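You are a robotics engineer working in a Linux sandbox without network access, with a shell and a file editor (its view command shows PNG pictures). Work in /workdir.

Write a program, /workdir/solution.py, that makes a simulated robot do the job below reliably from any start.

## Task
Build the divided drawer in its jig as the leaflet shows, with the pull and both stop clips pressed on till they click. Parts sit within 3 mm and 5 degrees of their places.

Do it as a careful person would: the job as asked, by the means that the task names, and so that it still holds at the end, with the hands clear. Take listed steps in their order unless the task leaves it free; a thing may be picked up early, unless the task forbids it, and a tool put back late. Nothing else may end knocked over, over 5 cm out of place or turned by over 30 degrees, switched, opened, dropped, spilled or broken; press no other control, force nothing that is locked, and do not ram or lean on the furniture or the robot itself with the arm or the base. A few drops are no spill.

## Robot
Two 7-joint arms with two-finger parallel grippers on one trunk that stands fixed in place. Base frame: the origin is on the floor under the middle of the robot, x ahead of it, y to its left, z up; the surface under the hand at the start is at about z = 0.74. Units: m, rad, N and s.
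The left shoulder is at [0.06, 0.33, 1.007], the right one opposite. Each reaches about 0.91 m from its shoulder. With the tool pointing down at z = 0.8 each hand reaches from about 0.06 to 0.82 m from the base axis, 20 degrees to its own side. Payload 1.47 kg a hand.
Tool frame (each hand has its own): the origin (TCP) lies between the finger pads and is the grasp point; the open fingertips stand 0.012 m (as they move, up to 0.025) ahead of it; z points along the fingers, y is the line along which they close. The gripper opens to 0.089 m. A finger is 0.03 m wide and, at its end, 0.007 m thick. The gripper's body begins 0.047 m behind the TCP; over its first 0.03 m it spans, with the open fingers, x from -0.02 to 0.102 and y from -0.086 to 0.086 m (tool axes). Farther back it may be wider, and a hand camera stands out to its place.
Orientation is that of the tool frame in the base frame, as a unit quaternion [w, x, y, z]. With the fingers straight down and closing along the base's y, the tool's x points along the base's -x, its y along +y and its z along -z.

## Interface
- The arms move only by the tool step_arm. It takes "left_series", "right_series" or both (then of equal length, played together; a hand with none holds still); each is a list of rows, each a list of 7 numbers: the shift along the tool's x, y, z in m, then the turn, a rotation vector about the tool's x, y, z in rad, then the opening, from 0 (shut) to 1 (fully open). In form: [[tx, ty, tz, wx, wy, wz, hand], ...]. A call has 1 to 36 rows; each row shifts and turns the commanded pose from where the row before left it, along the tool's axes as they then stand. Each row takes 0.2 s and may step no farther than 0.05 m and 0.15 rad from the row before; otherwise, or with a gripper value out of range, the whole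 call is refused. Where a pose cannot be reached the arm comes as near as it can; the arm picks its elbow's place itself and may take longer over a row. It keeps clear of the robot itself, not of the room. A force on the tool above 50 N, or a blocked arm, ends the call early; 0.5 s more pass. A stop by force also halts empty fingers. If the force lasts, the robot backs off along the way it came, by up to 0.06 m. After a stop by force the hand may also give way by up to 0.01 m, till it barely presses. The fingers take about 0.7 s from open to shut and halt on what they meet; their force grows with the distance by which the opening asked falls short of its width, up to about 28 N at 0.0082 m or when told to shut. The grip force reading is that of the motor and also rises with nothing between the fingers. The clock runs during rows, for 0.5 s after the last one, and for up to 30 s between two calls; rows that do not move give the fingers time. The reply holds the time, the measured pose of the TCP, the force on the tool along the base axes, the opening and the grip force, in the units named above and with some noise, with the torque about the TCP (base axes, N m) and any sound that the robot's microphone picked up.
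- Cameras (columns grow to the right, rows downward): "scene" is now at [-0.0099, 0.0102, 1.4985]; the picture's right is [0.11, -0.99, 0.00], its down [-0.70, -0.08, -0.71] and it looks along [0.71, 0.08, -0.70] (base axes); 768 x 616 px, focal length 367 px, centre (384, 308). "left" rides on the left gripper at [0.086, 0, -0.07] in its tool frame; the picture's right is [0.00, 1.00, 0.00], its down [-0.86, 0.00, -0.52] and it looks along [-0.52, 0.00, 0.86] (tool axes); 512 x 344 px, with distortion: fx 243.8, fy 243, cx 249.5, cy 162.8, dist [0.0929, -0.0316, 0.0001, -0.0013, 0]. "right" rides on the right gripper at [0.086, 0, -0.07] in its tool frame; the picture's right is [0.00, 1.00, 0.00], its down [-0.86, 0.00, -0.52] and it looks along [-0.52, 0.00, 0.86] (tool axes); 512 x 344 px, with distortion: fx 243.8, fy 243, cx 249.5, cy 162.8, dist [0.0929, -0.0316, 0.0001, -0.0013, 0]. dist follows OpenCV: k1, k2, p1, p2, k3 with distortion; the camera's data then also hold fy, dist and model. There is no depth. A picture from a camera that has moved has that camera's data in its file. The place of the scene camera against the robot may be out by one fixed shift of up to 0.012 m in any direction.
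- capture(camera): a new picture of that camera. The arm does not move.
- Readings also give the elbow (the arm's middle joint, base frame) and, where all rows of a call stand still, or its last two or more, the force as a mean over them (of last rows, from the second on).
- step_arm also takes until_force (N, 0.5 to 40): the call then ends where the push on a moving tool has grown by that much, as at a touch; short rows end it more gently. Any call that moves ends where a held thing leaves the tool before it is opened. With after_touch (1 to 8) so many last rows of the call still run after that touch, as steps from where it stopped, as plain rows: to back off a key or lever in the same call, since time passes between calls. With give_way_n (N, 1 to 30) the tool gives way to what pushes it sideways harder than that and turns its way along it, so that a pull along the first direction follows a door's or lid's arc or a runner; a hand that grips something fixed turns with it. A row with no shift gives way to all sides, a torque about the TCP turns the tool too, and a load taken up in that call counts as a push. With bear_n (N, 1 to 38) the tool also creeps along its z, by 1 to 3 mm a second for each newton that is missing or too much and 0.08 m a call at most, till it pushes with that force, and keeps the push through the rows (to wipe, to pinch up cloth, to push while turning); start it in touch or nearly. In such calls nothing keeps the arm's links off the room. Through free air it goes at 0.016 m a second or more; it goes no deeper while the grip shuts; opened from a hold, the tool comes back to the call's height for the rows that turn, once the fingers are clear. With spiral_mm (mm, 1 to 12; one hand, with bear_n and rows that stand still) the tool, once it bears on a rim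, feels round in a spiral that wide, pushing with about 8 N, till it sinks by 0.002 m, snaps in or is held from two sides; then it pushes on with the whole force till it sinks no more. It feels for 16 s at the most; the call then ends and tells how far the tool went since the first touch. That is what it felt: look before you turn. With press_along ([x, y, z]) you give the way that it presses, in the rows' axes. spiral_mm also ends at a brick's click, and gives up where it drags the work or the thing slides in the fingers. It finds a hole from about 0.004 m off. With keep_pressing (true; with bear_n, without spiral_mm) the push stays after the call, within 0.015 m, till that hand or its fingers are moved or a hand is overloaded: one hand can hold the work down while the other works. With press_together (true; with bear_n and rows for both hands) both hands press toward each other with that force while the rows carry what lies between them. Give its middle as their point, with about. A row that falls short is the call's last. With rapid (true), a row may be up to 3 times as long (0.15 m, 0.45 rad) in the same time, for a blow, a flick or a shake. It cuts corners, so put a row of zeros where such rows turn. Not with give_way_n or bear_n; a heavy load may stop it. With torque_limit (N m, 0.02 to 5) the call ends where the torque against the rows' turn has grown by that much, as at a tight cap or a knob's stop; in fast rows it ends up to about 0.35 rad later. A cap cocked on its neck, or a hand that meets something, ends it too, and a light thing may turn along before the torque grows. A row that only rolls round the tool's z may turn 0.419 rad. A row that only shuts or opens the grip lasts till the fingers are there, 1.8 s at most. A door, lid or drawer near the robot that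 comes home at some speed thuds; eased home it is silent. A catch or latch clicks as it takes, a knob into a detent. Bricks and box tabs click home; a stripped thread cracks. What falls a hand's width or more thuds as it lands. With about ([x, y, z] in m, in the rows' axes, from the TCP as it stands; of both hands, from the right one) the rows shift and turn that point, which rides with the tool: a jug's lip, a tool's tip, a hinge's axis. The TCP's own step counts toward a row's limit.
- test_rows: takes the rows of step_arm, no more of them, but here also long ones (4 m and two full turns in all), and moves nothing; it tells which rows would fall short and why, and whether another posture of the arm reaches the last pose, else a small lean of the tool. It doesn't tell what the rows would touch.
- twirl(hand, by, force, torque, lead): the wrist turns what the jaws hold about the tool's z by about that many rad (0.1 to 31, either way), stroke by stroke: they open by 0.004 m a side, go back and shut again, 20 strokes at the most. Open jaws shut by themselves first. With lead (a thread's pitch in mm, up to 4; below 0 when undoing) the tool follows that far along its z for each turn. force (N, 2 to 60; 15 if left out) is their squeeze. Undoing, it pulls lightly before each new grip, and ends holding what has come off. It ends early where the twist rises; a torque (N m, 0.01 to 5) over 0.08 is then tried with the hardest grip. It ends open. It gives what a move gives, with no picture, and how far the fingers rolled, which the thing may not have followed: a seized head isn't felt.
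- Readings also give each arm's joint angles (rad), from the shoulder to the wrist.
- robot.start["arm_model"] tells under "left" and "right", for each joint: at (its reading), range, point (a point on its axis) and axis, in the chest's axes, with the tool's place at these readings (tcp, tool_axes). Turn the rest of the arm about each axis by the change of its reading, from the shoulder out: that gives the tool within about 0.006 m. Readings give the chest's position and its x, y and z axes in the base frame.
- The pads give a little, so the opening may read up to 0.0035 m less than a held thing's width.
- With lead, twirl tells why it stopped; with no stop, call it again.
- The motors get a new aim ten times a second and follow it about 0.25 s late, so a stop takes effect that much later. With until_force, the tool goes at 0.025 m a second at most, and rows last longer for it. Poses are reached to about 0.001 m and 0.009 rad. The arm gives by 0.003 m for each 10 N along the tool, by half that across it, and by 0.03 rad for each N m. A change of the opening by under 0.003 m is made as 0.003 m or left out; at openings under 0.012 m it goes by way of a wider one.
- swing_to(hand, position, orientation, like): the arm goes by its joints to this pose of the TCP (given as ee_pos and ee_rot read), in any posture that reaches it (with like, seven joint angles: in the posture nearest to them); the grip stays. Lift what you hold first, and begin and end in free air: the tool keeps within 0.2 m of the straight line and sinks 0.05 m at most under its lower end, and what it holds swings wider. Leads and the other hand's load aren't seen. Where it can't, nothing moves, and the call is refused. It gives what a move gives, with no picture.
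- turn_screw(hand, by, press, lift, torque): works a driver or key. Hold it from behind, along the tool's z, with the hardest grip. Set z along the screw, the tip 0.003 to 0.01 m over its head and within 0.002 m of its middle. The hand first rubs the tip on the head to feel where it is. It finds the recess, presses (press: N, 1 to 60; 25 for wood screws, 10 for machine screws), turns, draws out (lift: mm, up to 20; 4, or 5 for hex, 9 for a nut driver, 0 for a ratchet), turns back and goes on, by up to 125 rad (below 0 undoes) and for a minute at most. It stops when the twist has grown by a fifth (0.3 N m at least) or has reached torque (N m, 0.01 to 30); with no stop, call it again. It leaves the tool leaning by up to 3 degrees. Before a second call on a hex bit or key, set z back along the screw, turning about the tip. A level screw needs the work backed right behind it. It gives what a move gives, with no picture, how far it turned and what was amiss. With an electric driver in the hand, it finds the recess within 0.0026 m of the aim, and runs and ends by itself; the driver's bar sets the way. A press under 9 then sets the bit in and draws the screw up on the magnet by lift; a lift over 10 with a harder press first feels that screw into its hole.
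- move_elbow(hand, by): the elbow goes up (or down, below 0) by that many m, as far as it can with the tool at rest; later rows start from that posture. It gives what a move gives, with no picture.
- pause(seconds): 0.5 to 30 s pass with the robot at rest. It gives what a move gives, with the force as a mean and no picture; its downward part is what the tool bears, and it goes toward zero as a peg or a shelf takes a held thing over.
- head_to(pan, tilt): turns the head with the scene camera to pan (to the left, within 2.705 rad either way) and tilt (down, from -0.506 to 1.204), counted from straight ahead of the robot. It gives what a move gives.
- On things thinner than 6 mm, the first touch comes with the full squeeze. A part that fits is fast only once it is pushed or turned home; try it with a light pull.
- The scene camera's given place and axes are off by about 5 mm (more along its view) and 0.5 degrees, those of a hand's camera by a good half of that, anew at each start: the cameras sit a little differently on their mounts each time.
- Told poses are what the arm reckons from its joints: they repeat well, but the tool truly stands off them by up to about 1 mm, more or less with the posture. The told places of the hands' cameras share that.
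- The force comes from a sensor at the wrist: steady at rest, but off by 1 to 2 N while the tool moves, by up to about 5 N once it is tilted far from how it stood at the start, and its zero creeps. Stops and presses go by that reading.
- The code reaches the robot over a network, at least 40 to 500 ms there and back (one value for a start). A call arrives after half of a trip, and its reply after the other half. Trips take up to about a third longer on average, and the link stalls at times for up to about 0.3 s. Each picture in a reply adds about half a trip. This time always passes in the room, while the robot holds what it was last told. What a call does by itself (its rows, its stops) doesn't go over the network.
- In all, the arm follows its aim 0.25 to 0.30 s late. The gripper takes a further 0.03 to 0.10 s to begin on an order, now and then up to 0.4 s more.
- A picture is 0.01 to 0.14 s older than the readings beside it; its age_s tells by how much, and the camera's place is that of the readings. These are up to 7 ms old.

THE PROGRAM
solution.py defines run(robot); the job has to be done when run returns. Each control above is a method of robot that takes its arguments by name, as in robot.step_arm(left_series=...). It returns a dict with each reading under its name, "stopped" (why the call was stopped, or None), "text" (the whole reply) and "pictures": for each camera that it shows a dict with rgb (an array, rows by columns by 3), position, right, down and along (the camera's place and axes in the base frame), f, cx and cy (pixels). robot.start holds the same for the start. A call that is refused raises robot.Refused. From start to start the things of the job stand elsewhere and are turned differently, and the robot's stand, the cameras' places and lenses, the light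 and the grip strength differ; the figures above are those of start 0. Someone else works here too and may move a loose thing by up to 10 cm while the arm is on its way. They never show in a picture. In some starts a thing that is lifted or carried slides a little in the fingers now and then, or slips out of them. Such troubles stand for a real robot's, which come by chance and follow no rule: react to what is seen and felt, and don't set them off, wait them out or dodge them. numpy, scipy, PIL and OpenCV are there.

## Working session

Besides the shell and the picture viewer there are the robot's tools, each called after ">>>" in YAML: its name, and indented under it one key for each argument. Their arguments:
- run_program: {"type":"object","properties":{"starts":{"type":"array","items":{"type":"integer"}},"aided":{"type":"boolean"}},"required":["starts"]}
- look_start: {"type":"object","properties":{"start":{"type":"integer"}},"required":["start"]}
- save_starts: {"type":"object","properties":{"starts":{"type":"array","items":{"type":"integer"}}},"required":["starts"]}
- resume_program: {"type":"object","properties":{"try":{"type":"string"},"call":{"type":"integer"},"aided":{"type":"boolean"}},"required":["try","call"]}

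Start 0 reads:
time: 0.0
left_ee_pos: [0.4139, 0.2067, 1.0486]
left_ee_rot: [0.0, 0.0, 1.0, 0.0]
left_ft_force: [0.0, 0.0, 0.0]
left_ft_torque: [0.0, 0.0, 0.0]
left_grip_width: 0.0888
left_grip_force: 0.1
left_joint angles: [0.663, -0.37, -0.274, 2.159, -0.101, 1.34, -2.712]
left_elbow: [0.0231, 0.377, 1.2979]
right_ee_pos: [0.4336, -0.1623, 1.0051]
right_ee_rot: [0.0, 0.0, 1.0, 0.0]
right_ft_force: [0.0, 0.0, 0.0]
right_ft_torque: [0.0, 0.0, 0.0]
right_grip_width: 0.0888
right_grip_force: 0.0
right_joint angles: [1.449, -0.386, -0.897, 2.157, -0.314, 1.246, -2.45]
right_elbow: [0.0909, -0.4141, 1.291]
chest position: [-0.0001, -0.0002, 1.0072]
chest axes: [[1.0, -0.0002, 0.0], [0.0002, 1.0, 0.0], [0.0, 0.0, 1.0]]
head pan, tilt: [0.11, 0.78]
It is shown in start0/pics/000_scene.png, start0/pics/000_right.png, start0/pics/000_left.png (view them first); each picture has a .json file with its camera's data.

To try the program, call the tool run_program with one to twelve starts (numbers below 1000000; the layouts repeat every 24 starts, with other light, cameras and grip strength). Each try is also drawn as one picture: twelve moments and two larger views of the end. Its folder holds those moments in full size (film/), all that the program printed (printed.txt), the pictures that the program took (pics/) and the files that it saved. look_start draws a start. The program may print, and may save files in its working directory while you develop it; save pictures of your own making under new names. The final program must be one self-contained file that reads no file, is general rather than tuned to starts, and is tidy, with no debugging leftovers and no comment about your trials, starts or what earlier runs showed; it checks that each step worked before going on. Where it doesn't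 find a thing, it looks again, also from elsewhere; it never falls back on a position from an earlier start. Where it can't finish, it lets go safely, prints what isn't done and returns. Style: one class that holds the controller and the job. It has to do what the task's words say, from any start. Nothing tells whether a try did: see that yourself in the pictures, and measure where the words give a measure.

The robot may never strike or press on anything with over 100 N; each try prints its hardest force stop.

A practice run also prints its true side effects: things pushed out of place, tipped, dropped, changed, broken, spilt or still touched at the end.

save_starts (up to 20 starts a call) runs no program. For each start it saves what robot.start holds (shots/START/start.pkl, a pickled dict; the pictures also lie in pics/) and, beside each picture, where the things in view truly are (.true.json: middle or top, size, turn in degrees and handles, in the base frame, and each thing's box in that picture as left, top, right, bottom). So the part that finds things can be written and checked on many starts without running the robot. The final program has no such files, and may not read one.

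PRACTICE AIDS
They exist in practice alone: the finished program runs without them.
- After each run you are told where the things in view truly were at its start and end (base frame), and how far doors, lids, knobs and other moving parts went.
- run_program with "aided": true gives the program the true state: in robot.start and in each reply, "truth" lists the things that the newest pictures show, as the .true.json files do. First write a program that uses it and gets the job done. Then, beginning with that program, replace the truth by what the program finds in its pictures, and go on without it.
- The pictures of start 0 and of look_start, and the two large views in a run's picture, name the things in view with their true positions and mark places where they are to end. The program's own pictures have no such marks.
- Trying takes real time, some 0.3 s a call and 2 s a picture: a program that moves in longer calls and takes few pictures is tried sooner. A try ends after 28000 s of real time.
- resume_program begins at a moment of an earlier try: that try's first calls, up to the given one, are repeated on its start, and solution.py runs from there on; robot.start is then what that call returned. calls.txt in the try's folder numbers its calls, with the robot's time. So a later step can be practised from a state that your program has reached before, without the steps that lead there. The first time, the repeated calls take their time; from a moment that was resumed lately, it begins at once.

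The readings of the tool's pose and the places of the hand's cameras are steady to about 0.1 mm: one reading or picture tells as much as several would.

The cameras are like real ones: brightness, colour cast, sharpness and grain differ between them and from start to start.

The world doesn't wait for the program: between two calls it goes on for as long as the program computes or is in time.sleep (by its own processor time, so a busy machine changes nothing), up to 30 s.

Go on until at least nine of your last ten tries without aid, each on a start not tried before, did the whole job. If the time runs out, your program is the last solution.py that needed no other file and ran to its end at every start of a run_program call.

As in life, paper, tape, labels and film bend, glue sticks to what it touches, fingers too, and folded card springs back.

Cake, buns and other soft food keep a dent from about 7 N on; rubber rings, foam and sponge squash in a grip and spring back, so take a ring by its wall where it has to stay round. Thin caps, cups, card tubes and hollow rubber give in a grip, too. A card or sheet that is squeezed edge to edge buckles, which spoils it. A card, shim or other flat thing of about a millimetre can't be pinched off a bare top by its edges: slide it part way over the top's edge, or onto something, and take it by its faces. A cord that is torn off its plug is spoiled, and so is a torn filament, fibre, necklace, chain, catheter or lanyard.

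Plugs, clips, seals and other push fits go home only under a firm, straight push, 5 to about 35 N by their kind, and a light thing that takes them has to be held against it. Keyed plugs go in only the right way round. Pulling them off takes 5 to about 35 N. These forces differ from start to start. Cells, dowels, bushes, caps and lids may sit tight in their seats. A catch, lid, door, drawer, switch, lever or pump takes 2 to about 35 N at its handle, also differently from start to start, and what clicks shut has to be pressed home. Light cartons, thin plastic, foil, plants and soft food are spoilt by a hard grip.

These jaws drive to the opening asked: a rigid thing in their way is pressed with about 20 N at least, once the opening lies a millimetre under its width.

```bash
cd /workdir; ls -laR . | head -50; cat start0/pics/*.json; nproc; free -g; python3 -c "import numpy, scipy, cv2, PIL; print(numpy.__version__, scipy.__version__, cv2.__version__, PIL.__version__)"
```

```text
.:
total 16
drwxr-xr-x  4 agent agent 4096 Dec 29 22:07 .
drwxr-xr-x 22 root  root  4096 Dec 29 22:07 ..
drwxr-xr-x  2 agent agent 4096 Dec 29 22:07 pics
drwxr-xr-x  3 agent agent 4096 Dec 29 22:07 start0

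./pics:
total 8
drwxr-xr-x 2 agent agent 4096 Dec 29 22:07 .
drwxr-xr-x 4 agent agent 4096 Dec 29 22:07 ..

./start0:
total 12
drwxr-xr-x 3 agent agent 4096 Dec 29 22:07 .
drwxr-xr-x 4 agent agent 4096 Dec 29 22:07 ..
drwxr-xr-x 2 agent agent 4096 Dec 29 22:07 pics

./start0/pics:
total 1140
drwxr-xr-x 2 agent agent   4096 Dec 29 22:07 .
drwxr-xr-x 3 agent agent   4096 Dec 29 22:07 ..
-rw-r--r-- 1 agent agent    272 Jan  1  1970 000_left.json
-rw-r--r-- 1 agent agent 242384 Jan  1  1970 000_left.png
-rw-r--r-- 1 agent agent    273 Jan  1  1970 000_right.json
-rw-r--r-- 1 agent agent 269747 Jan  1  1970 000_right.png
-rw-r--r-- 1 agent agent    197 Jan  1  1970 000_scene.json
-rw-r--r-- 1 agent agent 626847 Jan  1  1970 000_scene.png
{"position": [0.3276, 0.2054, 1.1181], "right": [0.0, 1.0, -0.0008], "down": [0.8565, 0.0004, 0.5162], "along": [0.5162, -0.0007, -0.8565], "f": 243.8, "cx": 249.5, "cy": 162.8, "fy": 243.0, "dist": [0.0929, -0.0316, 0.0001, -0.0013, 0], "model": "radial", "age_s": 0.035}{"position": [0.3472, -0.1629, 1.0745], "right": [-0.0004, 1.0, -0.0004], "down": [0.856, 0.0006, 0.517], "along": [0.517, -0.0002, -0.856], "f": 243.8, "cx": 249.5, "cy": 162.8, "fy": 243.0, "dist": [0.0929, -0.0316, 0.0001, -0.0013, 0], "model": "radial", "age_s": 0.051}{"position": [-0.0099, 0.0102, 1.4985], "right": [0.1096, -0.994, 0.0], "down": [-0.6997, -0.0772, -0.7102], "along": [0.7059, 0.0779, -0.704], "f": 367.2, "cx": 384.0, "cy": 308.0, "age_s": 0.031}2
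               total        used        free      shared  buff/cache   available
Mem:               3           0           3           0           0           3
Swap:              0           0           0
2.3.5 1.16.1 4.12.0 12.3.0
```

View /workdir/start0/pics/000_scene.png

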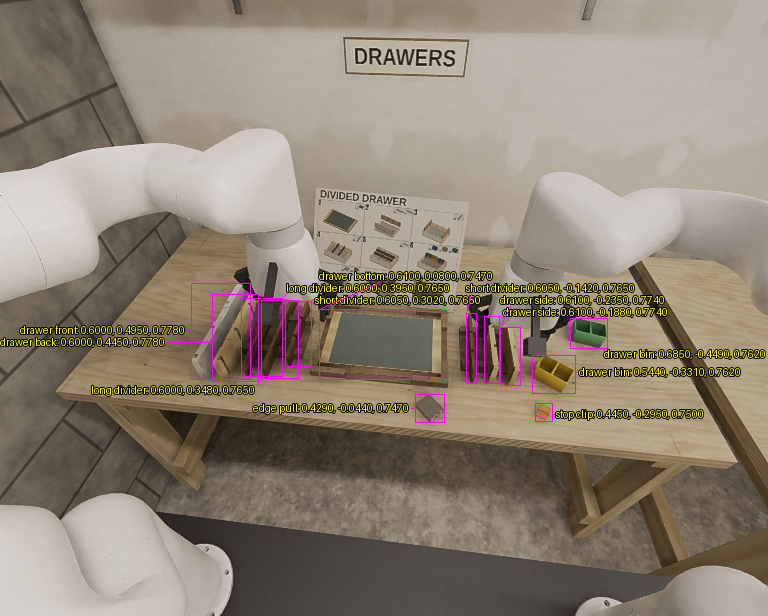

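View /workdir/start0/pics/000_right.png

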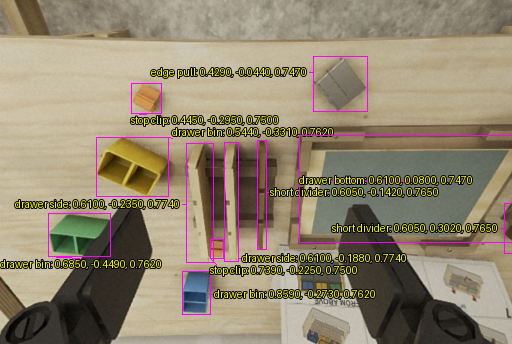

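View /workdir/start0/pics/000_left.png

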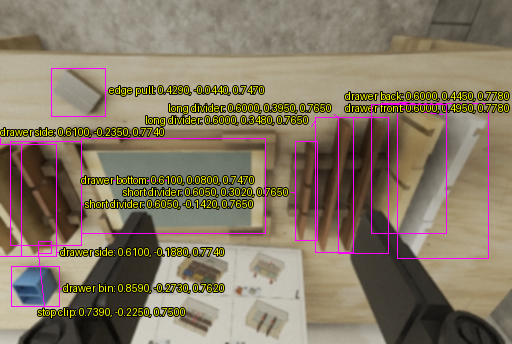

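>>> save_starts:
  starts: [0,1,2,3,4,5,6,7,8,9,10,11]

```text
shots/0: start.pkl, pics/000_scene.true.json, pics/000_right.true.json, pics/000_left.true.json
shots/1: start.pkl, pics/000_scene.true.json, pics/000_right.true.json, pics/000_left.true.json
shots/2: start.pkl, pics/000_scene.true.json, pics/000_right.true.json, pics/000_left.true.json
shots/3: start.pkl, pics/000_scene.true.json, pics/000_right.true.json, pics/000_left.true.json
shots/4: start.pkl, pics/000_scene.true.json, pics/000_right.true.json, pics/000_left.true.json
shots/5: start.pkl, pics/000_scene.true.json, pics/000_right.true.json, pics/000_left.true.json
shots/6: start.pkl, pics/000_scene.true.json, pics/000_right.true.json, pics/000_left.true.json
shots/7: start.pkl, pics/000_scene.true.json, pics/000_right.true.json, pics/000_left.true.json
shots/8: start.pkl, pics/000_scene.true.json, pics/000_right.true.json, pics/000_left.true.json
shots/9: start.pkl, pics/000_scene.true.json, pics/000_right.true.json, pics/000_left.true.json
shots/10: start.pkl, pics/000_scene.true.json, pics/000_right.true.json, pics/000_left.true.json
shots/11: start.pkl, pics/000_scene.true.json, pics/000_right.true.json, pics/000_left.true.json
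```

>>> look_start:
  start: 1

```text
time: 0.0
left_ee_pos: [0.4926, 0.1158, 1.0397]
left_ee_rot: [0.0, 0.001, 1.0, 0.001]
left_ft_force: [0.0, 0.0, 0.0]
left_ft_torque: [0.0, 0.0, 0.0]
left_grip_width: 0.0888
left_grip_force: 0.1
left_joint angles: [0.36, 0.012, 0.103, 1.817, -0.003, 1.312, -2.681]
left_elbow: [0.1101, 0.3049, 1.2991]
right_ee_pos: [0.4333, -0.3196, 0.9985]
right_ee_rot: [0.0, 0.0, 1.0, 0.0]
right_ft_force: [0.0, 0.0, 0.0]
right_ft_torque: [0.0, 0.0, 0.0]
right_grip_width: 0.0888
right_grip_force: 0.0
right_joint angles: [1.213, -0.675, -0.948, 2.262, -0.548, 1.353, -2.625]
right_elbow: [0.0441, -0.494, 1.2552]
chest position: [0.0002, 0.0003, 1.0068]
chest axes: [[1.0, -0.0002, 0.0], [0.0002, 1.0, 0.0], [0.0, 0.0, 1.0]]
head pan, tilt: [-0.04, 1.011]
pictures: runs/002_start1/pics/000_scene.png, runs/002_start1/pics/000_right.png, runs/002_start1/pics/000_left.png
```

```bash
cd /workdir; for f in shots/0/pics/*.true.json; do echo $f; cat $f; echo; done; python3 -c "
import pickle
d=pickle.load(open('shots/0/start.pkl','rb'))
for k,v in d.items():
    if k=='pictures':
        for c,p in v.items(): print(c,{a:(b if a!='rgb' else b.shape) for a,b in p.items()})
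    else: print(k,':',v)
"
```

```text
shots/0/pics/000_left.true.json
{"time_s": 0.0, "things": [{"name": "drawer front", "centre": [0.6, 0.495, 0.778], "size": [0.3, 0.016, 0.068], "yaw": 0.0, "tilt": 0, "foot_top_z": [0.744, 0.812], "box": [397, 103, 488, 258]}, {"name": "drawer back", "centre": [0.6, 0.445, 0.778], "size": [0.3, 0.016, 0.068], "yaw": 0.0, "tilt": 0, "foot_top_z": [0.744, 0.812], "box": [371, 104, 446, 233]}, {"name": "drawer side", "centre": [0.61, -0.188, 0.774], "size": [0.193, 0.012, 0.061], "yaw": 0.0, "tilt": 0, "foot_top_z": [0.744, 0.805], "box": [-31, 144, 56, 256]}, {"name": "short divider", "centre": [0.605, 0.302, 0.765], "size": [0.192, 0.008, 0.042], "yaw": 0.0, "tilt": 0, "foot_top_z": [0.744, 0.786], "box": [295, 141, 317, 240]}, {"name": "long divider", "centre": [0.6, 0.395, 0.765], "size": [0.264, 0.008, 0.042], "yaw": 0.0, "tilt": 0, "foot_top_z": [0.744, 0.786], "box": [338, 117, 388, 253]}, {"name": "drawer side", "centre": [0.61, -0.235, 0.774], "size": [0.193, 0.012, 0.061], "yaw": 0.0, "tilt": 0, "foot_top_z": [0.744, 0.805], "box": [-31, 144, 21, 256]}, {"name": "short divider", "centre": [0.605, -0.142, 0.765], "size": [0.192, 0.008, 0.042], "yaw": 0.0, "tilt": 0, "foot_top_z": [0.744, 0.786], "box": [10, 141, 81, 245]}, {"name": "long divider", "centre": [0.6, 0.348, 0.765], "size": [0.264, 0.008, 0.042], "yaw": 0.0, "tilt": 0, "foot_top_z": [0.744, 0.786], "box": [315, 117, 353, 252]}, {"name": "drawer bin", "centre": [0.685, -0.449, 0.762], "size": [0.076, 0.05, 0.044], "yaw": 77.0, "tilt": 0, "foot_top_z": [0.74, 0.784]}, {"name": "drawer bin", "centre": [0.544, -0.331, 0.762], "size": [0.076, 0.05, 0.044], "yaw": -123.0, "tilt": 0, "foot_top_z": [0.74, 0.784]}, {"name": "drawer bin", "centre": [0.859, -0.273, 0.762], "size":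 [0.076, 0.05, 0.044], "yaw": 173.0, "tilt": 0, "foot_top_z": [0.74, 0.784], "box": [11, 266, 59, 306]}, {"name": "stop clip", "centre": [0.739, -0.225, 0.75], "size": [0.024, 0.023, 0.028], "yaw": -97.0, "tilt": 119, "foot_top_z": [0.733, 0.767], "box": [38, 241, 51, 253]}, {"name": "stop clip", "centre": [0.445, -0.295, 0.75], "size": [0.024, 0.023, 0.028], "yaw": -120.0, "tilt": 119, "foot_top_z": [0.733, 0.767]}, {"name": "edge pull", "centre": [0.429, -0.044, 0.747], "size": [0.05, 0.042, 0.014], "yaw": 45.0, "tilt": 0, "foot_top_z": [0.74, 0.754], "box": [51, 68, 105, 116]}, {"name": "drawer bottom", "centre": [0.61, 0.08, 0.747], "size": [0.3, 0.21, 0.014], "yaw": -90.0, "tilt": 0, "foot_top_z": [0.74, 0.754], "box": [81, 138, 265, 233]}]}
shots/0/pics/000_right.true.json
{"time_s": 0.0, "things": [{"name": "drawer front", "centre": [0.6, 0.495, 0.778], "size": [0.3, 0.016, 0.068], "yaw": 0.0, "tilt": 0, "foot_top_z": [0.744, 0.812]}, {"name": "drawer back", "centre": [0.6, 0.445, 0.778], "size": [0.3, 0.016, 0.068], "yaw": 0.0, "tilt": 0, "foot_top_z": [0.744, 0.812]}, {"name": "drawer side", "centre": [0.61, -0.188, 0.774], "size": [0.193, 0.012, 0.061], "yaw": 0.0, "tilt": 0, "foot_top_z": [0.744, 0.805], "box": [224, 142, 238, 261]}, {"name": "short divider", "centre": [0.605, 0.302, 0.765], "size": [0.192, 0.008, 0.042], "yaw": 0.0, "tilt": 0, "foot_top_z": [0.744, 0.786], "box": [504, 203, 527, 253]}, {"name": "long divider", "centre": [0.6, 0.395, 0.765], "size": [0.264, 0.008, 0.042], "yaw": 0.0, "tilt": 0, "foot_top_z": [0.744, 0.786]}, {"name": "drawer side", "centre": [0.61, -0.235, 0.774], "size": [0.193, 0.012, 0.061], "yaw": 0.0, "tilt": 0, "foot_top_z": [0.744, 0.805], "box": [186, 143, 213, 262]}, {"name": "short divider", "centre": [0.605, -0.142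, 0.765], "size": [0.192, 0.008, 0.042], "yaw": 0.0, "tilt": 0, "foot_top_z": [0.744, 0.786], "box": [257, 140, 266, 249]}, {"name": "long divider", "centre": [0.6, 0.348, 0.765], "size": [0.264, 0.008, 0.042], "yaw": 0.0, "tilt": 0, "foot_top_z": [0.744, 0.786]}, {"name": "drawer bin", "centre": [0.685, -0.449, 0.762], "size": [0.076, 0.05, 0.044], "yaw": 77.0, "tilt": 0, "foot_top_z": [0.74, 0.784], "box": [48, 213, 110, 256]}, {"name": "drawer bin", "centre": [0.544, -0.331, 0.762], "size": [0.076, 0.05, 0.044], "yaw": -123.0, "tilt": 0, "foot_top_z": [0.74, 0.784], "box": [96, 137, 168, 196]}, {"name": "drawer bin", "centre": [0.859, -0.273, 0.762], "size": [0.076, 0.05, 0.044], "yaw": 173.0, "tilt": 0, "foot_top_z": [0.74, 0.784], "box": [182, 271, 210, 314]}, {"name": "stop clip", "centre": [0.739, -0.225, 0.75], "size": [0.024, 0.023, 0.028], "yaw": -97.0, "tilt": 119, "foot_top_z": [0.733, 0.767], "box": [210, 239, 223, 258]}, {"name": "stop clip", "centre": [0.445, -0.295, 0.75], "size": [0.024, 0.023, 0.028], "yaw": -120.0, "tilt": 119, "foot_top_z": [0.733, 0.767], "box": [131, 83, 161, 113]}, {"name": "edge pull", "centre": [0.429, -0.044, 0.747], "size": [0.05, 0.042, 0.014], "yaw": 45.0, "tilt": 0, "foot_top_z": [0.74, 0.754], "box": [313, 56, 367, 111]}, {"name": "drawer bottom", "centre": [0.61, 0.08, 0.747], "size": [0.3, 0.21, 0.014], "yaw": -90.0, "tilt": 0, "foot_top_z": [0.74, 0.754], "box": [299, 135, 526, 242]}]}
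shots/0/pics/000_scene.true.json
{"time_s": 0.0, "things": [{"name": "drawer front", "centre": [0.6, 0.495, 0.778], "size": [0.3, 0.016, 0.068], "yaw": 0.0, "tilt": 0, "foot_top_z": [0.744, 0.812], "box": [191, 283, 250, 379]}, {"name": "drawer back", "centre": [0.6, 0.445, 0.778], "size": [0.3, 0.016, 0.068], "yaw": 0.0, "tilt": 0, "foot_top_z": [0.744, 0.812], "box": [212, 294, 258, 381]}, {"name": "drawer side", "centre": [0.61, -0.188, 0.774], "size": [0.193, 0.012, 0.061], "yaw": 0.0, "tilt": 0, "foot_top_z": [0.744, 0.805], "box": [484, 316, 499, 383]}, {"name": "short divider", "centre": [0.605, 0.302, 0.765], "size": [0.192, 0.008, 0.042], "yaw": 0.0, "tilt": 0, "foot_top_z": [0.744, 0.786], "box": [285, 301, 311, 366]}, {"name": "long divider", "centre": [0.6, 0.395, 0.765], "size": [0.264, 0.008, 0.042], "yaw": 0.0, "tilt": 0, "foot_top_z": [0.744, 0.786], "box": [241, 298, 282, 376]}, {"name": "drawer side", "centre": [0.61, -0.235, 0.774], "size": [0.193, 0.012, 0.061], "yaw": 0.0, "tilt": 0, "foot_top_z": [0.744, 0.805], "box": [500, 327, 520, 385]}, {"name": "short divider", "centre": [0.605, -0.142, 0.765], "size": [0.192, 0.008, 0.042], "yaw": 0.0, "tilt": 0, "foot_top_z": [0.744, 0.786], "box": [466, 313, 476, 383]}, {"name": "long divider", "centre": [0.6, 0.348, 0.765], "size": [0.264, 0.008, 0.042], "yaw": 0.0, "tilt": 0, "foot_top_z": [0.744, 0.786], "box": [261, 300, 298, 378]}, {"name": "drawer bin", "centre": [0.685, -0.449, 0.762], "size": [0.076, 0.05, 0.044], "yaw": 77.0, "tilt": 0, "foot_top_z": [0.74, 0.784], "box": [570, 318, 607, 348]}, {"name": "drawer bin", "centre": [0.544, -0.331, 0.762], "size": [0.076, 0.05, 0.044], "yaw": -123.0, "tilt": 0, "foot_top_z": [0.74, 0.784], "box": [532, 355, 575, 393]}, {"name": "drawer bin", "centre": [0.859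, -0.273, 0.762], "size": [0.076, 0.05, 0.044], "yaw": 173.0, "tilt": 0, "foot_top_z": [0.74, 0.784]}, {"name": "stop clip", "centre": [0.739, -0.225, 0.75], "size": [0.024, 0.023, 0.028], "yaw": -97.0, "tilt": 119, "foot_top_z": [0.733, 0.767]}, {"name": "stop clip", "centre": [0.445, -0.295, 0.75], "size": [0.024, 0.023, 0.028], "yaw": -120.0, "tilt": 119, "foot_top_z": [0.733, 0.767], "box": [535, 403, 552, 421]}, {"name": "edge pull", "centre": [0.429, -0.044, 0.747], "size": [0.05, 0.042, 0.014], "yaw": 45.0, "tilt": 0, "foot_top_z": [0.74, 0.754], "box": [415, 394, 444, 422]}, {"name": "drawer bottom", "centre": [0.61, 0.08, 0.747], "size": [0.3, 0.21, 0.014], "yaw": -90.0, "tilt": 0, "foot_top_z": [0.74, 0.754], "box": [319, 309, 441, 379]}]}
stopped : None
text : time: 0.0
left_ee_pos: [0.4139, 0.2067, 1.0486]
left_ee_rot: [0.0, 0.0, 1.0, 0.0]
left_ft_force: [0.0, 0.0, 0.0]
left_ft_torque: [0.0, 0.0, 0.0]
left_grip_width: 0.0888
left_grip_force: 0.1
left_joint angles: [0.663, -0.37, -0.274, 2.159, -0.101, 1.34, -2.712]
left_elbow: [0.0231, 0.377, 1.2979]
right_ee_pos: [0.4336, -0.1623, 1.0051]
right_ee_rot: [0.0, 0.0, 1.0, 0.0]
right_ft_force: [0.0, 0.0, 0.0]
right_ft_torque: [0.0, 0.0, 0.0]
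right_grip_width: 0.0888
right_grip_force: 0.0
right_joint angles: [1.449, -0.386, -0.897, 2.157, -0.314, 1.246, -2.45]
right_elbow: [0.0909, -0.4141, 1.291]
chest position: [-0.0001, -0.0002, 1.0072]
chest axes: [[1.0, -0.0002, 0.0], [0.0002, 1.0, 0.0], [0.0, 0.0, 1.0]]
head pan, tilt: [0.11, 0.78]
time : 0.0
left_ee_pos : [0.4139, 0.2067, 1.0486]
left_ee_rot : [0.0, 0.0, 1.0, 0.0]
left_ft_force : [0.0, 0.0, 0.0]
left_ft_torque : [0.0, 0.0, 0.0]
left_grip_width : 0.0888
left_grip_force : 0.1
left_joint angles : [0.663, -0.37, -0.274, 2.159, -0.101, 1.34, -2.712]
left_elbow : [0.0231, 0.377, 1.2979]
right_ee_pos : [0.4336, -0.1623, 1.0051]
right_ee_rot : [0.0, 0.0, 1.0, 0.0]
right_ft_force : [0.0, 0.0, 0.0]
right_ft_torque : [0.0, 0.0, 0.0]
right_grip_width : 0.0888
right_grip_force : 0.0
right_joint angles : [1.449, -0.386, -0.897, 2.157, -0.314, 1.246, -2.45]
right_elbow : [0.0909, -0.4141, 1.291]
chest position : [-0.0001, -0.0002, 1.0072]
chest axes : [[1.0, -0.0002, 0.0], [0.0002, 1.0, 0.0], [0.0, 0.0, 1.0]]
head pan, tilt : [0.11, 0.78]
scene {'position': array([-0.0099,  0.0102,  1.4985]), 'right': array([ 0.1096, -0.994 ,  0.    ]), 'down': array([-0.6997, -0.0772, -0.7102]), 'along': array([ 0.7059,  0.0779, -0.704 ]), 'f': 367.2, 'cx': 384.0, 'cy': 308.0, 'age_s': 0.031, 'rgb': (616, 768, 3)}
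right {'position': array([ 0.3472, -0.1629,  1.0745]), 'right': array([-4.e-04,  1.e+00, -4.e-04]), 'down': array([8.56e-01, 6.00e-04, 5.17e-01]), 'along': array([ 5.17e-01, -2.00e-04, -8.56e-01]), 'f': 243.8, 'cx': 249.5, 'cy': 162.8, 'fy': 243.0, 'dist': array([ 0.0929, -0.0316,  0.0001, -0.0013,  0.    ]), 'model': 'radial', 'age_s': 0.051, 'rgb': (344, 512, 3)}
left {'position': array([0.3276, 0.2054, 1.1181]), 'right': array([ 0.e+00,  1.e+00, -8.e-04]), 'down': array([8.565e-01, 4.000e-04, 5.162e-01]), 'along': array([ 5.162e-01, -7.000e-04, -8.565e-01]), 'f': 243.8, 'cx': 249.5, 'cy': 162.8, 'fy': 243.0, 'dist': array([ 0.0929, -0.0316,  0.0001, -0.0013,  0.    ]), 'model': 'radial', 'age_s': 0.035, 'rgb': (344, 512, 3)}
arm_model : {'left': {'at': [0.66253, -0.36931, -0.27419, 2.15897, -0.10036, 1.34076, -2.71259], 'range': [[-3.05433, 3.05433], [-2.02458, 2.05949], [-3.05433, 3.05433], [-0.05236, 3.15905], [-3.05433, 3.05433], [-1.65806, 3.10669], [-3.05433, 3.05433]], 'point': [[0.06, 0.33, 0.0], [0.06, 0.33, 0.0], [-0.0234, 0.3951, 0.2732], [0.0225, 0.3773, 0.2915], [0.345, 0.2383, 0.2884], [0.345, 0.2383, 0.2884], [0.4141, 0.2067, 0.1913]], 'axis': [[0.0, 0.0, -1.0], [0.6151, 0.7885, 0.0], [0.2846, -0.222, -0.9326], [0.393, 0.9143, -0.0977], [-0.8854, 0.405, 0.2283], [0.4159, 0.9094, -0.0002], [0.0004, 0.0, 1.0]], 'slides': [False, False, False, False, False, False, False], 'tcp': [0.414, 0.2067, 0.0415], 'tool_axes': [[-1.0, 0.0, 0.0004], [0.0, 1.0, 0.0], [-0.0004, 0.0, -1.0]]}, 'right': {'at': [1.44845, -0.38502, -0.89797, 2.15653, -0.31503, 1.24704, -2.45114], 'range': [[-3.05433, 3.05433], [-2.02458, 2.05949], [-3.05433, 3.05433], [-0.05236, 3.15905], [-3.05433, 3.05433], [-1.65806, 3.10669], [-3.05433, 3.05433]], 'point': [[0.06, -0.33, 0.0], [0.06, -0.33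, 0.0], [0.0466, -0.4392, 0.2715], [0.091, -0.4142, 0.2838], [0.3746, -0.2108, 0.245], [0.3746, -0.2108, 0.245], [0.4333, -0.1623, 0.1481]], 'axis': [[0.0, 0.0, 1.0], [-0.9925, 0.122, 0.0], [-0.0458, -0.3728, 0.9268], [-0.5302, 0.7954, 0.2938], [0.7308, 0.6043, -0.3173], [-0.6373, 0.7707, 0.0], [0.0007, 0.0006, -1.0]], 'slides': [False, False, False, False, False, False, False], 'tcp': [0.4334, -0.1622, -0.0017], 'tool_axes': [[-1.0, -0.0005, -0.0007], [-0.0005, 1.0, 0.0006], [0.0007, 0.0006, -1.0]]}}
```

View /workdir/runs/002_start1/pics/000_scene.png

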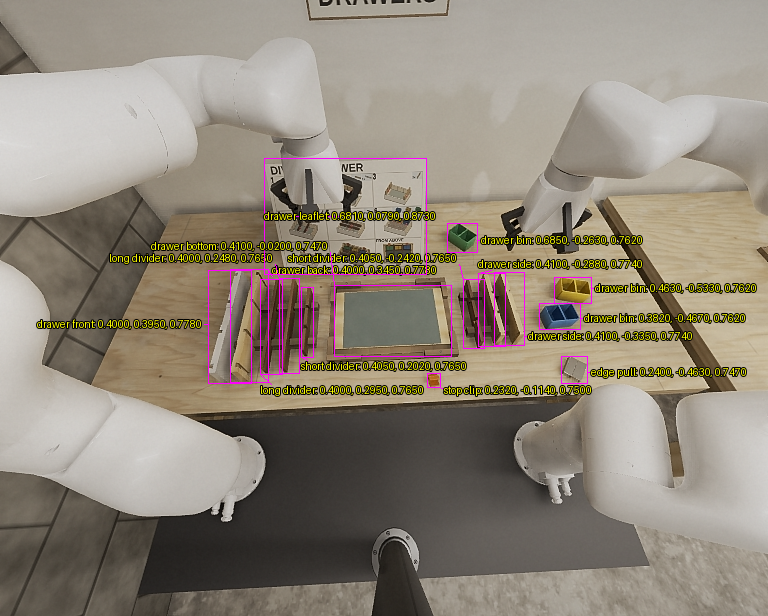

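View /workdir/shots/0/pics/000_scene.png

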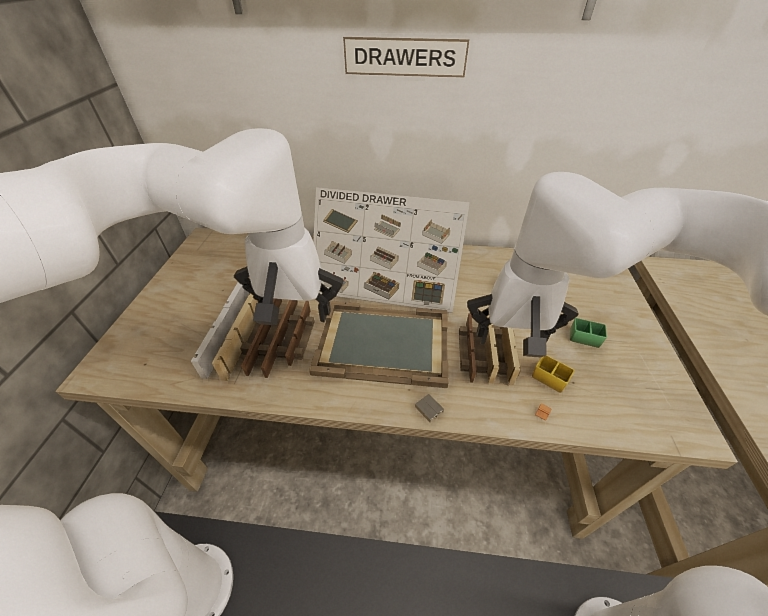

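>>> save_starts:
  starts: [12,13,14,15,16,17,18,19,20,21,22,23,24,25,26,27]

```text
shots/12: start.pkl, pics/000_scene.true.json, pics/000_right.true.json, pics/000_left.true.json
shots/13: start.pkl, pics/000_scene.true.json, pics/000_right.true.json, pics/000_left.true.json
shots/14: start.pkl, pics/000_scene.true.json, pics/000_right.true.json, pics/000_left.true.json
shots/15: start.pkl, pics/000_scene.true.json, pics/000_right.true.json, pics/000_left.true.json
shots/16: start.pkl, pics/000_scene.true.json, pics/000_right.true.json, pics/000_left.true.json
shots/17: start.pkl, pics/000_scene.true.json, pics/000_right.true.json, pics/000_left.true.json
shots/18: start.pkl, pics/000_scene.true.json, pics/000_right.true.json, pics/000_left.true.json
shots/19: start.pkl, pics/000_scene.true.json, pics/000_right.true.json, pics/000_left.true.json
shots/20: start.pkl, pics/000_scene.true.json, pics/000_right.true.json, pics/000_left.true.json
shots/21: start.pkl, pics/000_scene.true.json, pics/000_right.true.json, pics/000_left.true.json
shots/22: start.pkl, pics/000_scene.true.json, pics/000_right.true.json, pics/000_left.true.json
shots/23: start.pkl, pics/000_scene.true.json, pics/000_right.true.json, pics/000_left.true.json
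shots/24: start.pkl, pics/000_scene.true.json, pics/000_right.true.json, pics/000_left.true.json
shots/25: start.pkl, pics/000_scene.true.json, pics/000_right.true.json, pics/000_left.true.json
shots/26: start.pkl, pics/000_scene.true.json, pics/000_right.true.json, pics/000_left.true.json
shots/27: start.pkl, pics/000_scene.true.json, pics/000_right.true.json, pics/000_left.true.json
```

```bash
cd /workdir; cat > /tmp/dump.py <<'E'
import json,glob,pickle,sys,os
for s in range(28):
    if not os.path.exists(f'shots/{s}'): continue
    d=pickle.load(open(f'shots/{s}/start.pkl','rb'))
    t=json.load(open(f'shots/{s}/pics/000_scene.true.json'))['things']
    seen={}
    for c in ['scene','left','right']:
        for x in json.load(open(f'shots/{s}/pics/000_{c}.true.json'))['things']:
            seen[(x['name'],tuple(x['centre']))]=x
    b=[x for x in seen.values() if x['name']=='drawer bottom'][0]
    print('START',s,'L',d['left_ee_pos'],'R',d['right_ee_pos'],'head',d['head pan, tilt'],'bottom',b['centre'],b['yaw'],b['size'])
    for (n,c),x in sorted(seen.items()):
        if n=='drawer bottom': continue
        print('   %-15s rel %6.3f %6.3f z %.3f abs %6.3f %6.3f'%(n,c[0]-b['centre'][0],c[1]-b['centre'][1],c[2],c[0],c[1]),x['size'],x['yaw'],x['tilt'])
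E
python3 /tmp/dump.py | head -120
```

```text
START 0 L [0.4139, 0.2067, 1.0486] R [0.4336, -0.1623, 1.0051] head [0.11, 0.78] bottom [0.61, 0.08, 0.747] -90.0 [0.3, 0.21, 0.014]
   drawer back     rel -0.010  0.365 z 0.778 abs  0.600  0.445 [0.3, 0.016, 0.068] 0.0 0
   drawer bin      rel -0.066 -0.411 z 0.762 abs  0.544 -0.331 [0.076, 0.05, 0.044] -123.0 0
   drawer bin      rel  0.075 -0.529 z 0.762 abs  0.685 -0.449 [0.076, 0.05, 0.044] 77.0 0
   drawer bin      rel  0.249 -0.353 z 0.762 abs  0.859 -0.273 [0.076, 0.05, 0.044] 173.0 0
   drawer front    rel -0.010  0.415 z 0.778 abs  0.600  0.495 [0.3, 0.016, 0.068] 0.0 0
   drawer side     rel  0.000 -0.315 z 0.774 abs  0.610 -0.235 [0.193, 0.012, 0.061] 0.0 0
   drawer side     rel  0.000 -0.268 z 0.774 abs  0.610 -0.188 [0.193, 0.012, 0.061] 0.0 0
   edge pull       rel -0.181 -0.124 z 0.747 abs  0.429 -0.044 [0.05, 0.042, 0.014] 45.0 0
   long divider    rel -0.010  0.268 z 0.765 abs  0.600  0.348 [0.264, 0.008, 0.042] 0.0 0
   long divider    rel -0.010  0.315 z 0.765 abs  0.600  0.395 [0.264, 0.008, 0.042] 0.0 0
   short divider   rel -0.005 -0.222 z 0.765 abs  0.605 -0.142 [0.192, 0.008, 0.042] 0.0 0
   short divider   rel -0.005  0.222 z 0.765 abs  0.605  0.302 [0.192, 0.008, 0.042] 0.0 0
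   stop clip       rel -0.165 -0.375 z 0.750 abs  0.445 -0.295 [0.024, 0.023, 0.028] -120.0 119
   stop clip       rel  0.129 -0.305 z 0.750 abs  0.739 -0.225 [0.024, 0.023, 0.028] -97.0 119
START 1 L [0.4926, 0.1158, 1.0397] R [0.4333, -0.3196, 0.9985] head [-0.04, 1.011] bottom [0.41, -0.02, 0.747] -90.0 [0.3, 0.21, 0.014]
   drawer back     rel -0.010  0.365 z 0.778 abs  0.400  0.345 [0.3, 0.016, 0.068] 0.0 0
   drawer bin      rel -0.028 -0.447 z 0.762 abs  0.382 -0.467 [0.076, 0.05, 0.044] 94.0 0
   drawer bin      rel  0.053 -0.513 z 0.762 abs  0.463 -0.533 [0.076, 0.05, 0.044] 75.0 0
   drawer bin      rel  0.275 -0.243 z 0.762 abs  0.685 -0.263 [0.076, 0.05, 0.044] 40.0 0
   drawer front    rel -0.010  0.415 z 0.778 abs  0.400  0.395 [0.3, 0.016, 0.068] 0.0 0
   drawer leaflet  rel  0.271  0.099 z 0.873 abs  0.681  0.079 [0.42, 0.193, 0.265] -90.0 0
   drawer side     rel  0.000 -0.315 z 0.774 abs  0.410 -0.335 [0.193, 0.012, 0.061] 0.0 0
   drawer side     rel  0.000 -0.268 z 0.774 abs  0.410 -0.288 [0.193, 0.012, 0.061] 0.0 0
   edge pull       rel -0.170 -0.443 z 0.747 abs  0.240 -0.463 [0.05, 0.042, 0.014] 143.0 0
   long divider    rel -0.010  0.268 z 0.765 abs  0.400  0.248 [0.264, 0.008, 0.042] 0.0 0
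   long divider    rel -0.010  0.315 z 0.765 abs  0.400  0.295 [0.264, 0.008, 0.042] 0.0 0
   short divider   rel -0.005 -0.222 z 0.765 abs  0.405 -0.242 [0.192, 0.008, 0.042] 0.0 0
   short divider   rel -0.005  0.222 z 0.765 abs  0.405  0.202 [0.192, 0.008, 0.042] 0.0 0
   stop clip       rel -0.178 -0.094 z 0.750 abs  0.232 -0.114 [0.024, 0.023, 0.028] 96.0 119
   stop clip       rel  0.279 -0.408 z 0.750 abs  0.689 -0.428 [0.024, 0.023, 0.028] 151.0 119
START 2 L [0.4329, 0.1634, 1.0466] R [0.5574, -0.2396, 0.9943] head [0.059, 0.702] bottom [0.66, -0.02, 0.747] -90.0 [0.3, 0.21, 0.014]
   drawer back     rel -0.010  0.365 z 0.778 abs  0.650  0.345 [0.3, 0.016, 0.068] 0.0 0
   drawer bin      rel -0.132 -0.408 z 0.762 abs  0.528 -0.428 [0.076, 0.05, 0.044] -179.0 0
   drawer bin      rel  0.157 -0.281 z 0.762 abs  0.817 -0.301 [0.076, 0.05, 0.044] -113.0 0
   drawer bin      rel  0.221 -0.408 z 0.762 abs  0.881 -0.428 [0.076, 0.05, 0.044] 86.0 0
   drawer front    rel -0.010  0.415 z 0.778 abs  0.650  0.395 [0.3, 0.016, 0.068] 0.0 0
   drawer side     rel  0.000 -0.315 z 0.774 abs  0.660 -0.335 [0.193, 0.012, 0.061] 0.0 0
   drawer side     rel  0.000 -0.268 z 0.774 abs  0.660 -0.288 [0.193, 0.012, 0.061] 0.0 0
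   edge pull       rel -0.152 -0.233 z 0.747 abs  0.508 -0.253 [0.05, 0.042, 0.014] -108.0 0
   long divider    rel -0.010  0.268 z 0.765 abs  0.650  0.248 [0.264, 0.008, 0.042] 0.0 0
   long divider    rel -0.010  0.315 z 0.765 abs  0.650  0.295 [0.264, 0.008, 0.042] 0.0 0
   short divider   rel -0.005 -0.222 z 0.765 abs  0.655 -0.242 [0.192, 0.008, 0.042] 0.0 0
   short divider   rel -0.005  0.222 z 0.765 abs  0.655  0.202 [0.192, 0.008, 0.042] 0.0 0
   stop clip       rel -0.180 -0.159 z 0.750 abs  0.480 -0.179 [0.024, 0.023, 0.028] 50.0 119
   stop clip       rel -0.028 -0.468 z 0.750 abs  0.632 -0.488 [0.024, 0.023, 0.028] -41.0 119
START 3 L [0.4698, 0.1582, 0.9838] R [0.4376, -0.1534, 1.0495] head [0.005, 0.972] bottom [0.46, 0.03, 0.747] -90.0 [0.3, 0.21, 0.014]
   drawer back     rel -0.010  0.365 z 0.778 abs  0.450  0.395 [0.3, 0.016, 0.068] 0.0 0
   drawer bin      rel -0.083 -0.428 z 0.762 abs  0.377 -0.398 [0.076, 0.05, 0.044] 40.0 0
   drawer bin      rel  0.070 -0.422 z 0.762 abs  0.530 -0.392 [0.076, 0.05, 0.044] 43.0 0
   drawer bin      rel  0.261 -0.434 z 0.762 abs  0.721 -0.404 [0.076, 0.05, 0.044] 59.0 0
   drawer front    rel -0.010  0.415 z 0.778 abs  0.450  0.445 [0.3, 0.016, 0.068] 0.0 0
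   drawer leaflet  rel  0.328 -0.085 z 0.873 abs  0.788 -0.055 [0.42, 0.193, 0.265] -85.0 0
   drawer side     rel  0.000 -0.315 z 0.774 abs  0.460 -0.285 [0.193, 0.012, 0.061] 0.0 0
   drawer side     rel  0.000 -0.268 z 0.774 abs  0.460 -0.238 [0.193, 0.012, 0.061] 0.0 0
   edge pull       rel -0.177 -0.450 z 0.747 abs  0.283 -0.420 [0.05, 0.042, 0.014] 149.0 0
   long divider    rel -0.010  0.268 z 0.765 abs  0.450  0.298 [0.264, 0.008, 0.042] 0.0 0
   long divider    rel -0.010  0.315 z 0.765 abs  0.450  0.345 [0.264, 0.008, 0.042] 0.0 0
   short divider   rel -0.005 -0.222 z 0.765 abs  0.455 -0.192 [0.192, 0.008, 0.042] 0.0 0
   short divider   rel -0.005  0.222 z 0.765 abs  0.455  0.252 [0.192, 0.008, 0.042] 0.0 0
   stop clip       rel -0.175 -0.218 z 0.750 abs  0.285 -0.188 [0.024, 0.023, 0.028] -91.0 119
   stop clip       rel -0.078 -0.185 z 0.750 abs  0.382 -0.155 [0.024, 0.023, 0.028] 70.0 119
START 4 L [0.4398, 0.1434, 1.0565] R [0.4758, -0.2316, 1.0065] head [0.033, 0.812] bottom [0.61, 0.03, 0.747] -90.0 [0.3, 0.21, 0.014]
   drawer back     rel -0.010  0.365 z 0.778 abs  0.600  0.395 [0.3, 0.016, 0.068] 0.0 0
   drawer bin      rel  0.089 -0.496 z 0.762 abs  0.699 -0.466 [0.076, 0.05, 0.044] -86.0 0
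   drawer bin      rel  0.231 -0.159 z 0.762 abs  0.841 -0.129 [0.076, 0.05, 0.044] 37.0 0
   drawer bin      rel  0.232 -0.328 z 0.762 abs  0.842 -0.298 [0.076, 0.05, 0.044] -80.0 0
   drawer front    rel -0.010  0.415 z 0.778 abs  0.600  0.445 [0.3, 0.016, 0.068] 0.0 0
   drawer side     rel  0.000 -0.315 z 0.774 abs  0.610 -0.285 [0.193, 0.012, 0.061] 0.0 0
   drawer side     rel  0.000 -0.268 z 0.774 abs  0.610 -0.238 [0.193, 0.012, 0.061] 0.0 0
   edge pull       rel -0.155 -0.229 z 0.747 abs  0.455 -0.199 [0.05, 0.042, 0.014] -169.0 0
   long divider    rel -0.010  0.268 z 0.765 abs  0.600  0.298 [0.264, 0.008, 0.042] 0.0 0
   long divider    rel -0.010  0.315 z 0.765 abs  0.600  0.345 [0.264, 0.008, 0.042] 0.0 0
   short divider   rel -0.005 -0.222 z 0.765 abs  0.605 -0.192 [0.192, 0.008, 0.042] 0.0 0
   short divider   rel -0.005  0.222 z 0.765 abs  0.605  0.252 [0.192, 0.008, 0.042] 0.0 0
   stop clip       rel -0.155 -0.128 z 0.750 abs  0.455 -0.098 [0.024, 0.023, 0.028] -87.0 119
   stop clip       rel -0.142 -0.060 z 0.750 abs  0.468 -0.030 [0.024, 0.023, 0.028] 64.0 119
START 5 L [0.4696, 0.2412, 1.027] R [0.4191, -0.1962, 1.0863] head [0.072, 0.888] bottom [0.66, -0.02, 0.747] -90.0 [0.3, 0.21, 0.014]
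   drawer back     rel -0.010  0.365 z 0.778 abs  0.650  0.345 [0.3, 0.016, 0.068] 0.0 0
   drawer bin      rel -0.168 -0.227 z 0.762 abs  0.492 -0.247 [0.076, 0.05, 0.044] 45.0 0
   drawer bin      rel  0.054 -0.517 z 0.762 abs  0.714 -0.537 [0.076, 0.05, 0.044] -20.0 0
   drawer bin      rel  0.070 -0.405 z 0.762 abs  0.730 -0.425 [0.076, 0.05, 0.044] 143.0 0
   drawer front    rel -0.010  0.415 z 0.778 abs  0.650  0.395 [0.3, 0.016, 0.068] 0.0 0
   drawer side     rel  0.000 -0.315 z 0.774 abs  0.660 -0.335 [0.193, 0.012, 0.061] 0.0 0
   drawer side     rel  0.000 -0.268 z 0.774 abs  0.660 -0.288 [0.193, 0.012, 0.061] 0.0 0
   edge pull       rel  0.183 -0.388 z 0.747 abs  0.843 -0.408 [0.05, 0.042, 0.014] -157.0 0
   long divider    rel -0.013  0.268 z 0.765 abs  0.647  0.248 [0.264, 0.008, 0.042] 1.0 0
   long divider    rel -0.010  0.315 z 0.765 abs  0.650  0.295 [0.264, 0.008, 0.042] 0.0 0
   short divider   rel -0.005 -0.222 z 0.765 abs  0.655 -0.242 [0.192, 0.008, 0.042] 0.0 0
   short divider   rel -0.005  0.222 z 0.765 abs  0.655  0.202 [0.192, 0.008, 0.042] 0.0 0
   stop clip       rel -0.197 -0.342 z 0.750 abs  0.463 -0.362 [0.024, 0.023, 0.028] 40.0 119
   stop clip       rel -0.146 -0.122 z 0.750 abs  0.514 -0.142 [0.024, 0.023, 0.028] -139.0 119
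START 6 L [0.443, 0.1337, 1.0092] R [0.4306, -0.1707, 1.0508] head [0.038, 0.941] bottom [0.51, -0.02, 0.747] -90.0 [0.3, 0.21, 0.014]
   drawer back     rel -0.010  0.365 z 0.778 abs  0.500  0.345 [0.3, 0.016, 0.068] 0.0 0
   drawer bin      rel -0.157 -0.329 z 0.762 abs  0.353 -0.349 [0.076, 0.05, 0.044] 99.0 0
   drawer bin      rel  0.246 -0.223 z 0.762 abs  0.756 -0.243 [0.076, 0.05, 0.044] 135.0 0
   drawer bin      rel  0.340 -0.371 z 0.762 abs  0.850 -0.391 [0.076, 0.05, 0.044] 150.0 0
   drawer front    rel -0.010  0.415 z 0.778 abs  0.500  0.395 [0.3, 0.016, 0.068] 0.0 0
   drawer leaflet  rel  0.341  0.075 z 0.873 abs  0.851  0.055 [0.42, 0.193, 0.265] -93.0 0
   drawer side     rel  0.000 -0.315 z 0.774 abs  0.510 -0.335 [0.193, 0.012, 0.061] 0.0 0
   drawer side     rel  0.000 -0.268 z 0.774 abs  0.510 -0.288 [0.193, 0.012, 0.061] 0.0 0
   edge pull       rel -0.149 -0.221 z 0.747 abs  0.361 -0.241 [0.05, 0.042, 0.014] 177.0 0
   long divider    rel -0.011  0.315 z 0.765 abs  0.499  0.295 [0.264, 0.008, 0.042] 1.0 0
   long divider    rel -0.010  0.268 z 0.765 abs  0.500  0.248 [0.264, 0.008, 0.042] 0.0 0
   short divider   rel -0.005 -0.222 z 0.765 abs  0.505 -0.242 [0.192, 0.008, 0.042] 0.0 0
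   short divider   rel -0.005  0.222 z 0.765 abs  0.505  0.202 [0.192, 0.008, 0.042] 0.0 0
   stop clip       rel -0.200 -0.124 z 0.750 abs  0.310 -0.144 [0.024, 0.023, 0.028] -21.0 119
   stop clip       rel  0.151 -0.413 z 0.750 abs  0.661 -0.433 [0.024, 0.023, 0.028] -168.0 119
START 7 L [0.4713, 0.2337, 0.9864] R [0.423, -0.1882, 1.0442] head [-0.026, 0.988] bottom [0.46, 0.03, 0.747] -90.0 [0.3, 0.21, 0.014]
   drawer back     rel -0.010  0.365 z 0.778 abs  0.450  0.395 [0.3, 0.016, 0.068] 0.0 0
   drawer bin      rel -0.159 -0.432 z 0.762 abs  0.301 -0.402 [0.076, 0.05, 0.044] -17.0 0
   drawer bin      rel  0.036 -0.403 z 0.762 abs  0.496 -0.373 [0.076, 0.05, 0.044] -94.0 0
   drawer bin      rel  0.193 -0.397 z 0.762 abs  0.653 -0.367 [0.076, 0.05, 0.044] 79.0 0
   drawer front    rel -0.010  0.415 z 0.778 abs  0.450  0.445 [0.3, 0.016, 0.068] 0.0 0
   drawer leaflet  rel  0.271 -0.095 z 0.873 abs  0.731 -0.065 [0.42, 0.193, 0.265] -81.0 0
   drawer side     rel  0.000 -0.315 z 0.774 abs  0.460 -0.285 [0.193, 0.012, 0.061] 0.0 0
   drawer side     rel  0.000 -0.268 z 0.774 abs  0.460 -0.238 [0.193, 0.012, 0.061] 0.0 0
   edge pull       rel  0.030 -0.550 z 0.747 abs  0.490 -0.520 [0.05, 0.042, 0.014] 156.0 0
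   long divider    rel -0.010  0.268 z 0.765 abs  0.450  0.298 [0.264, 0.008, 0.042] 0.0 0
   long divider    rel -0.010  0.315 z 0.765 abs  0.450  0.345 [0.264, 0.008, 0.042] 0.0 0Traceback (most recent call last):
  File "/tmp/dump.py", line 10, in <module>
    b=[x for x in seen.values() if x['name']=='drawer bottom'][0]
      ~~~~~~~~~~~~~~~~~~~~~~~~~~~~~~~~~~~~~~~~~~~~~~~~~~~~~~~~^^^
IndexError: list index out of range
```

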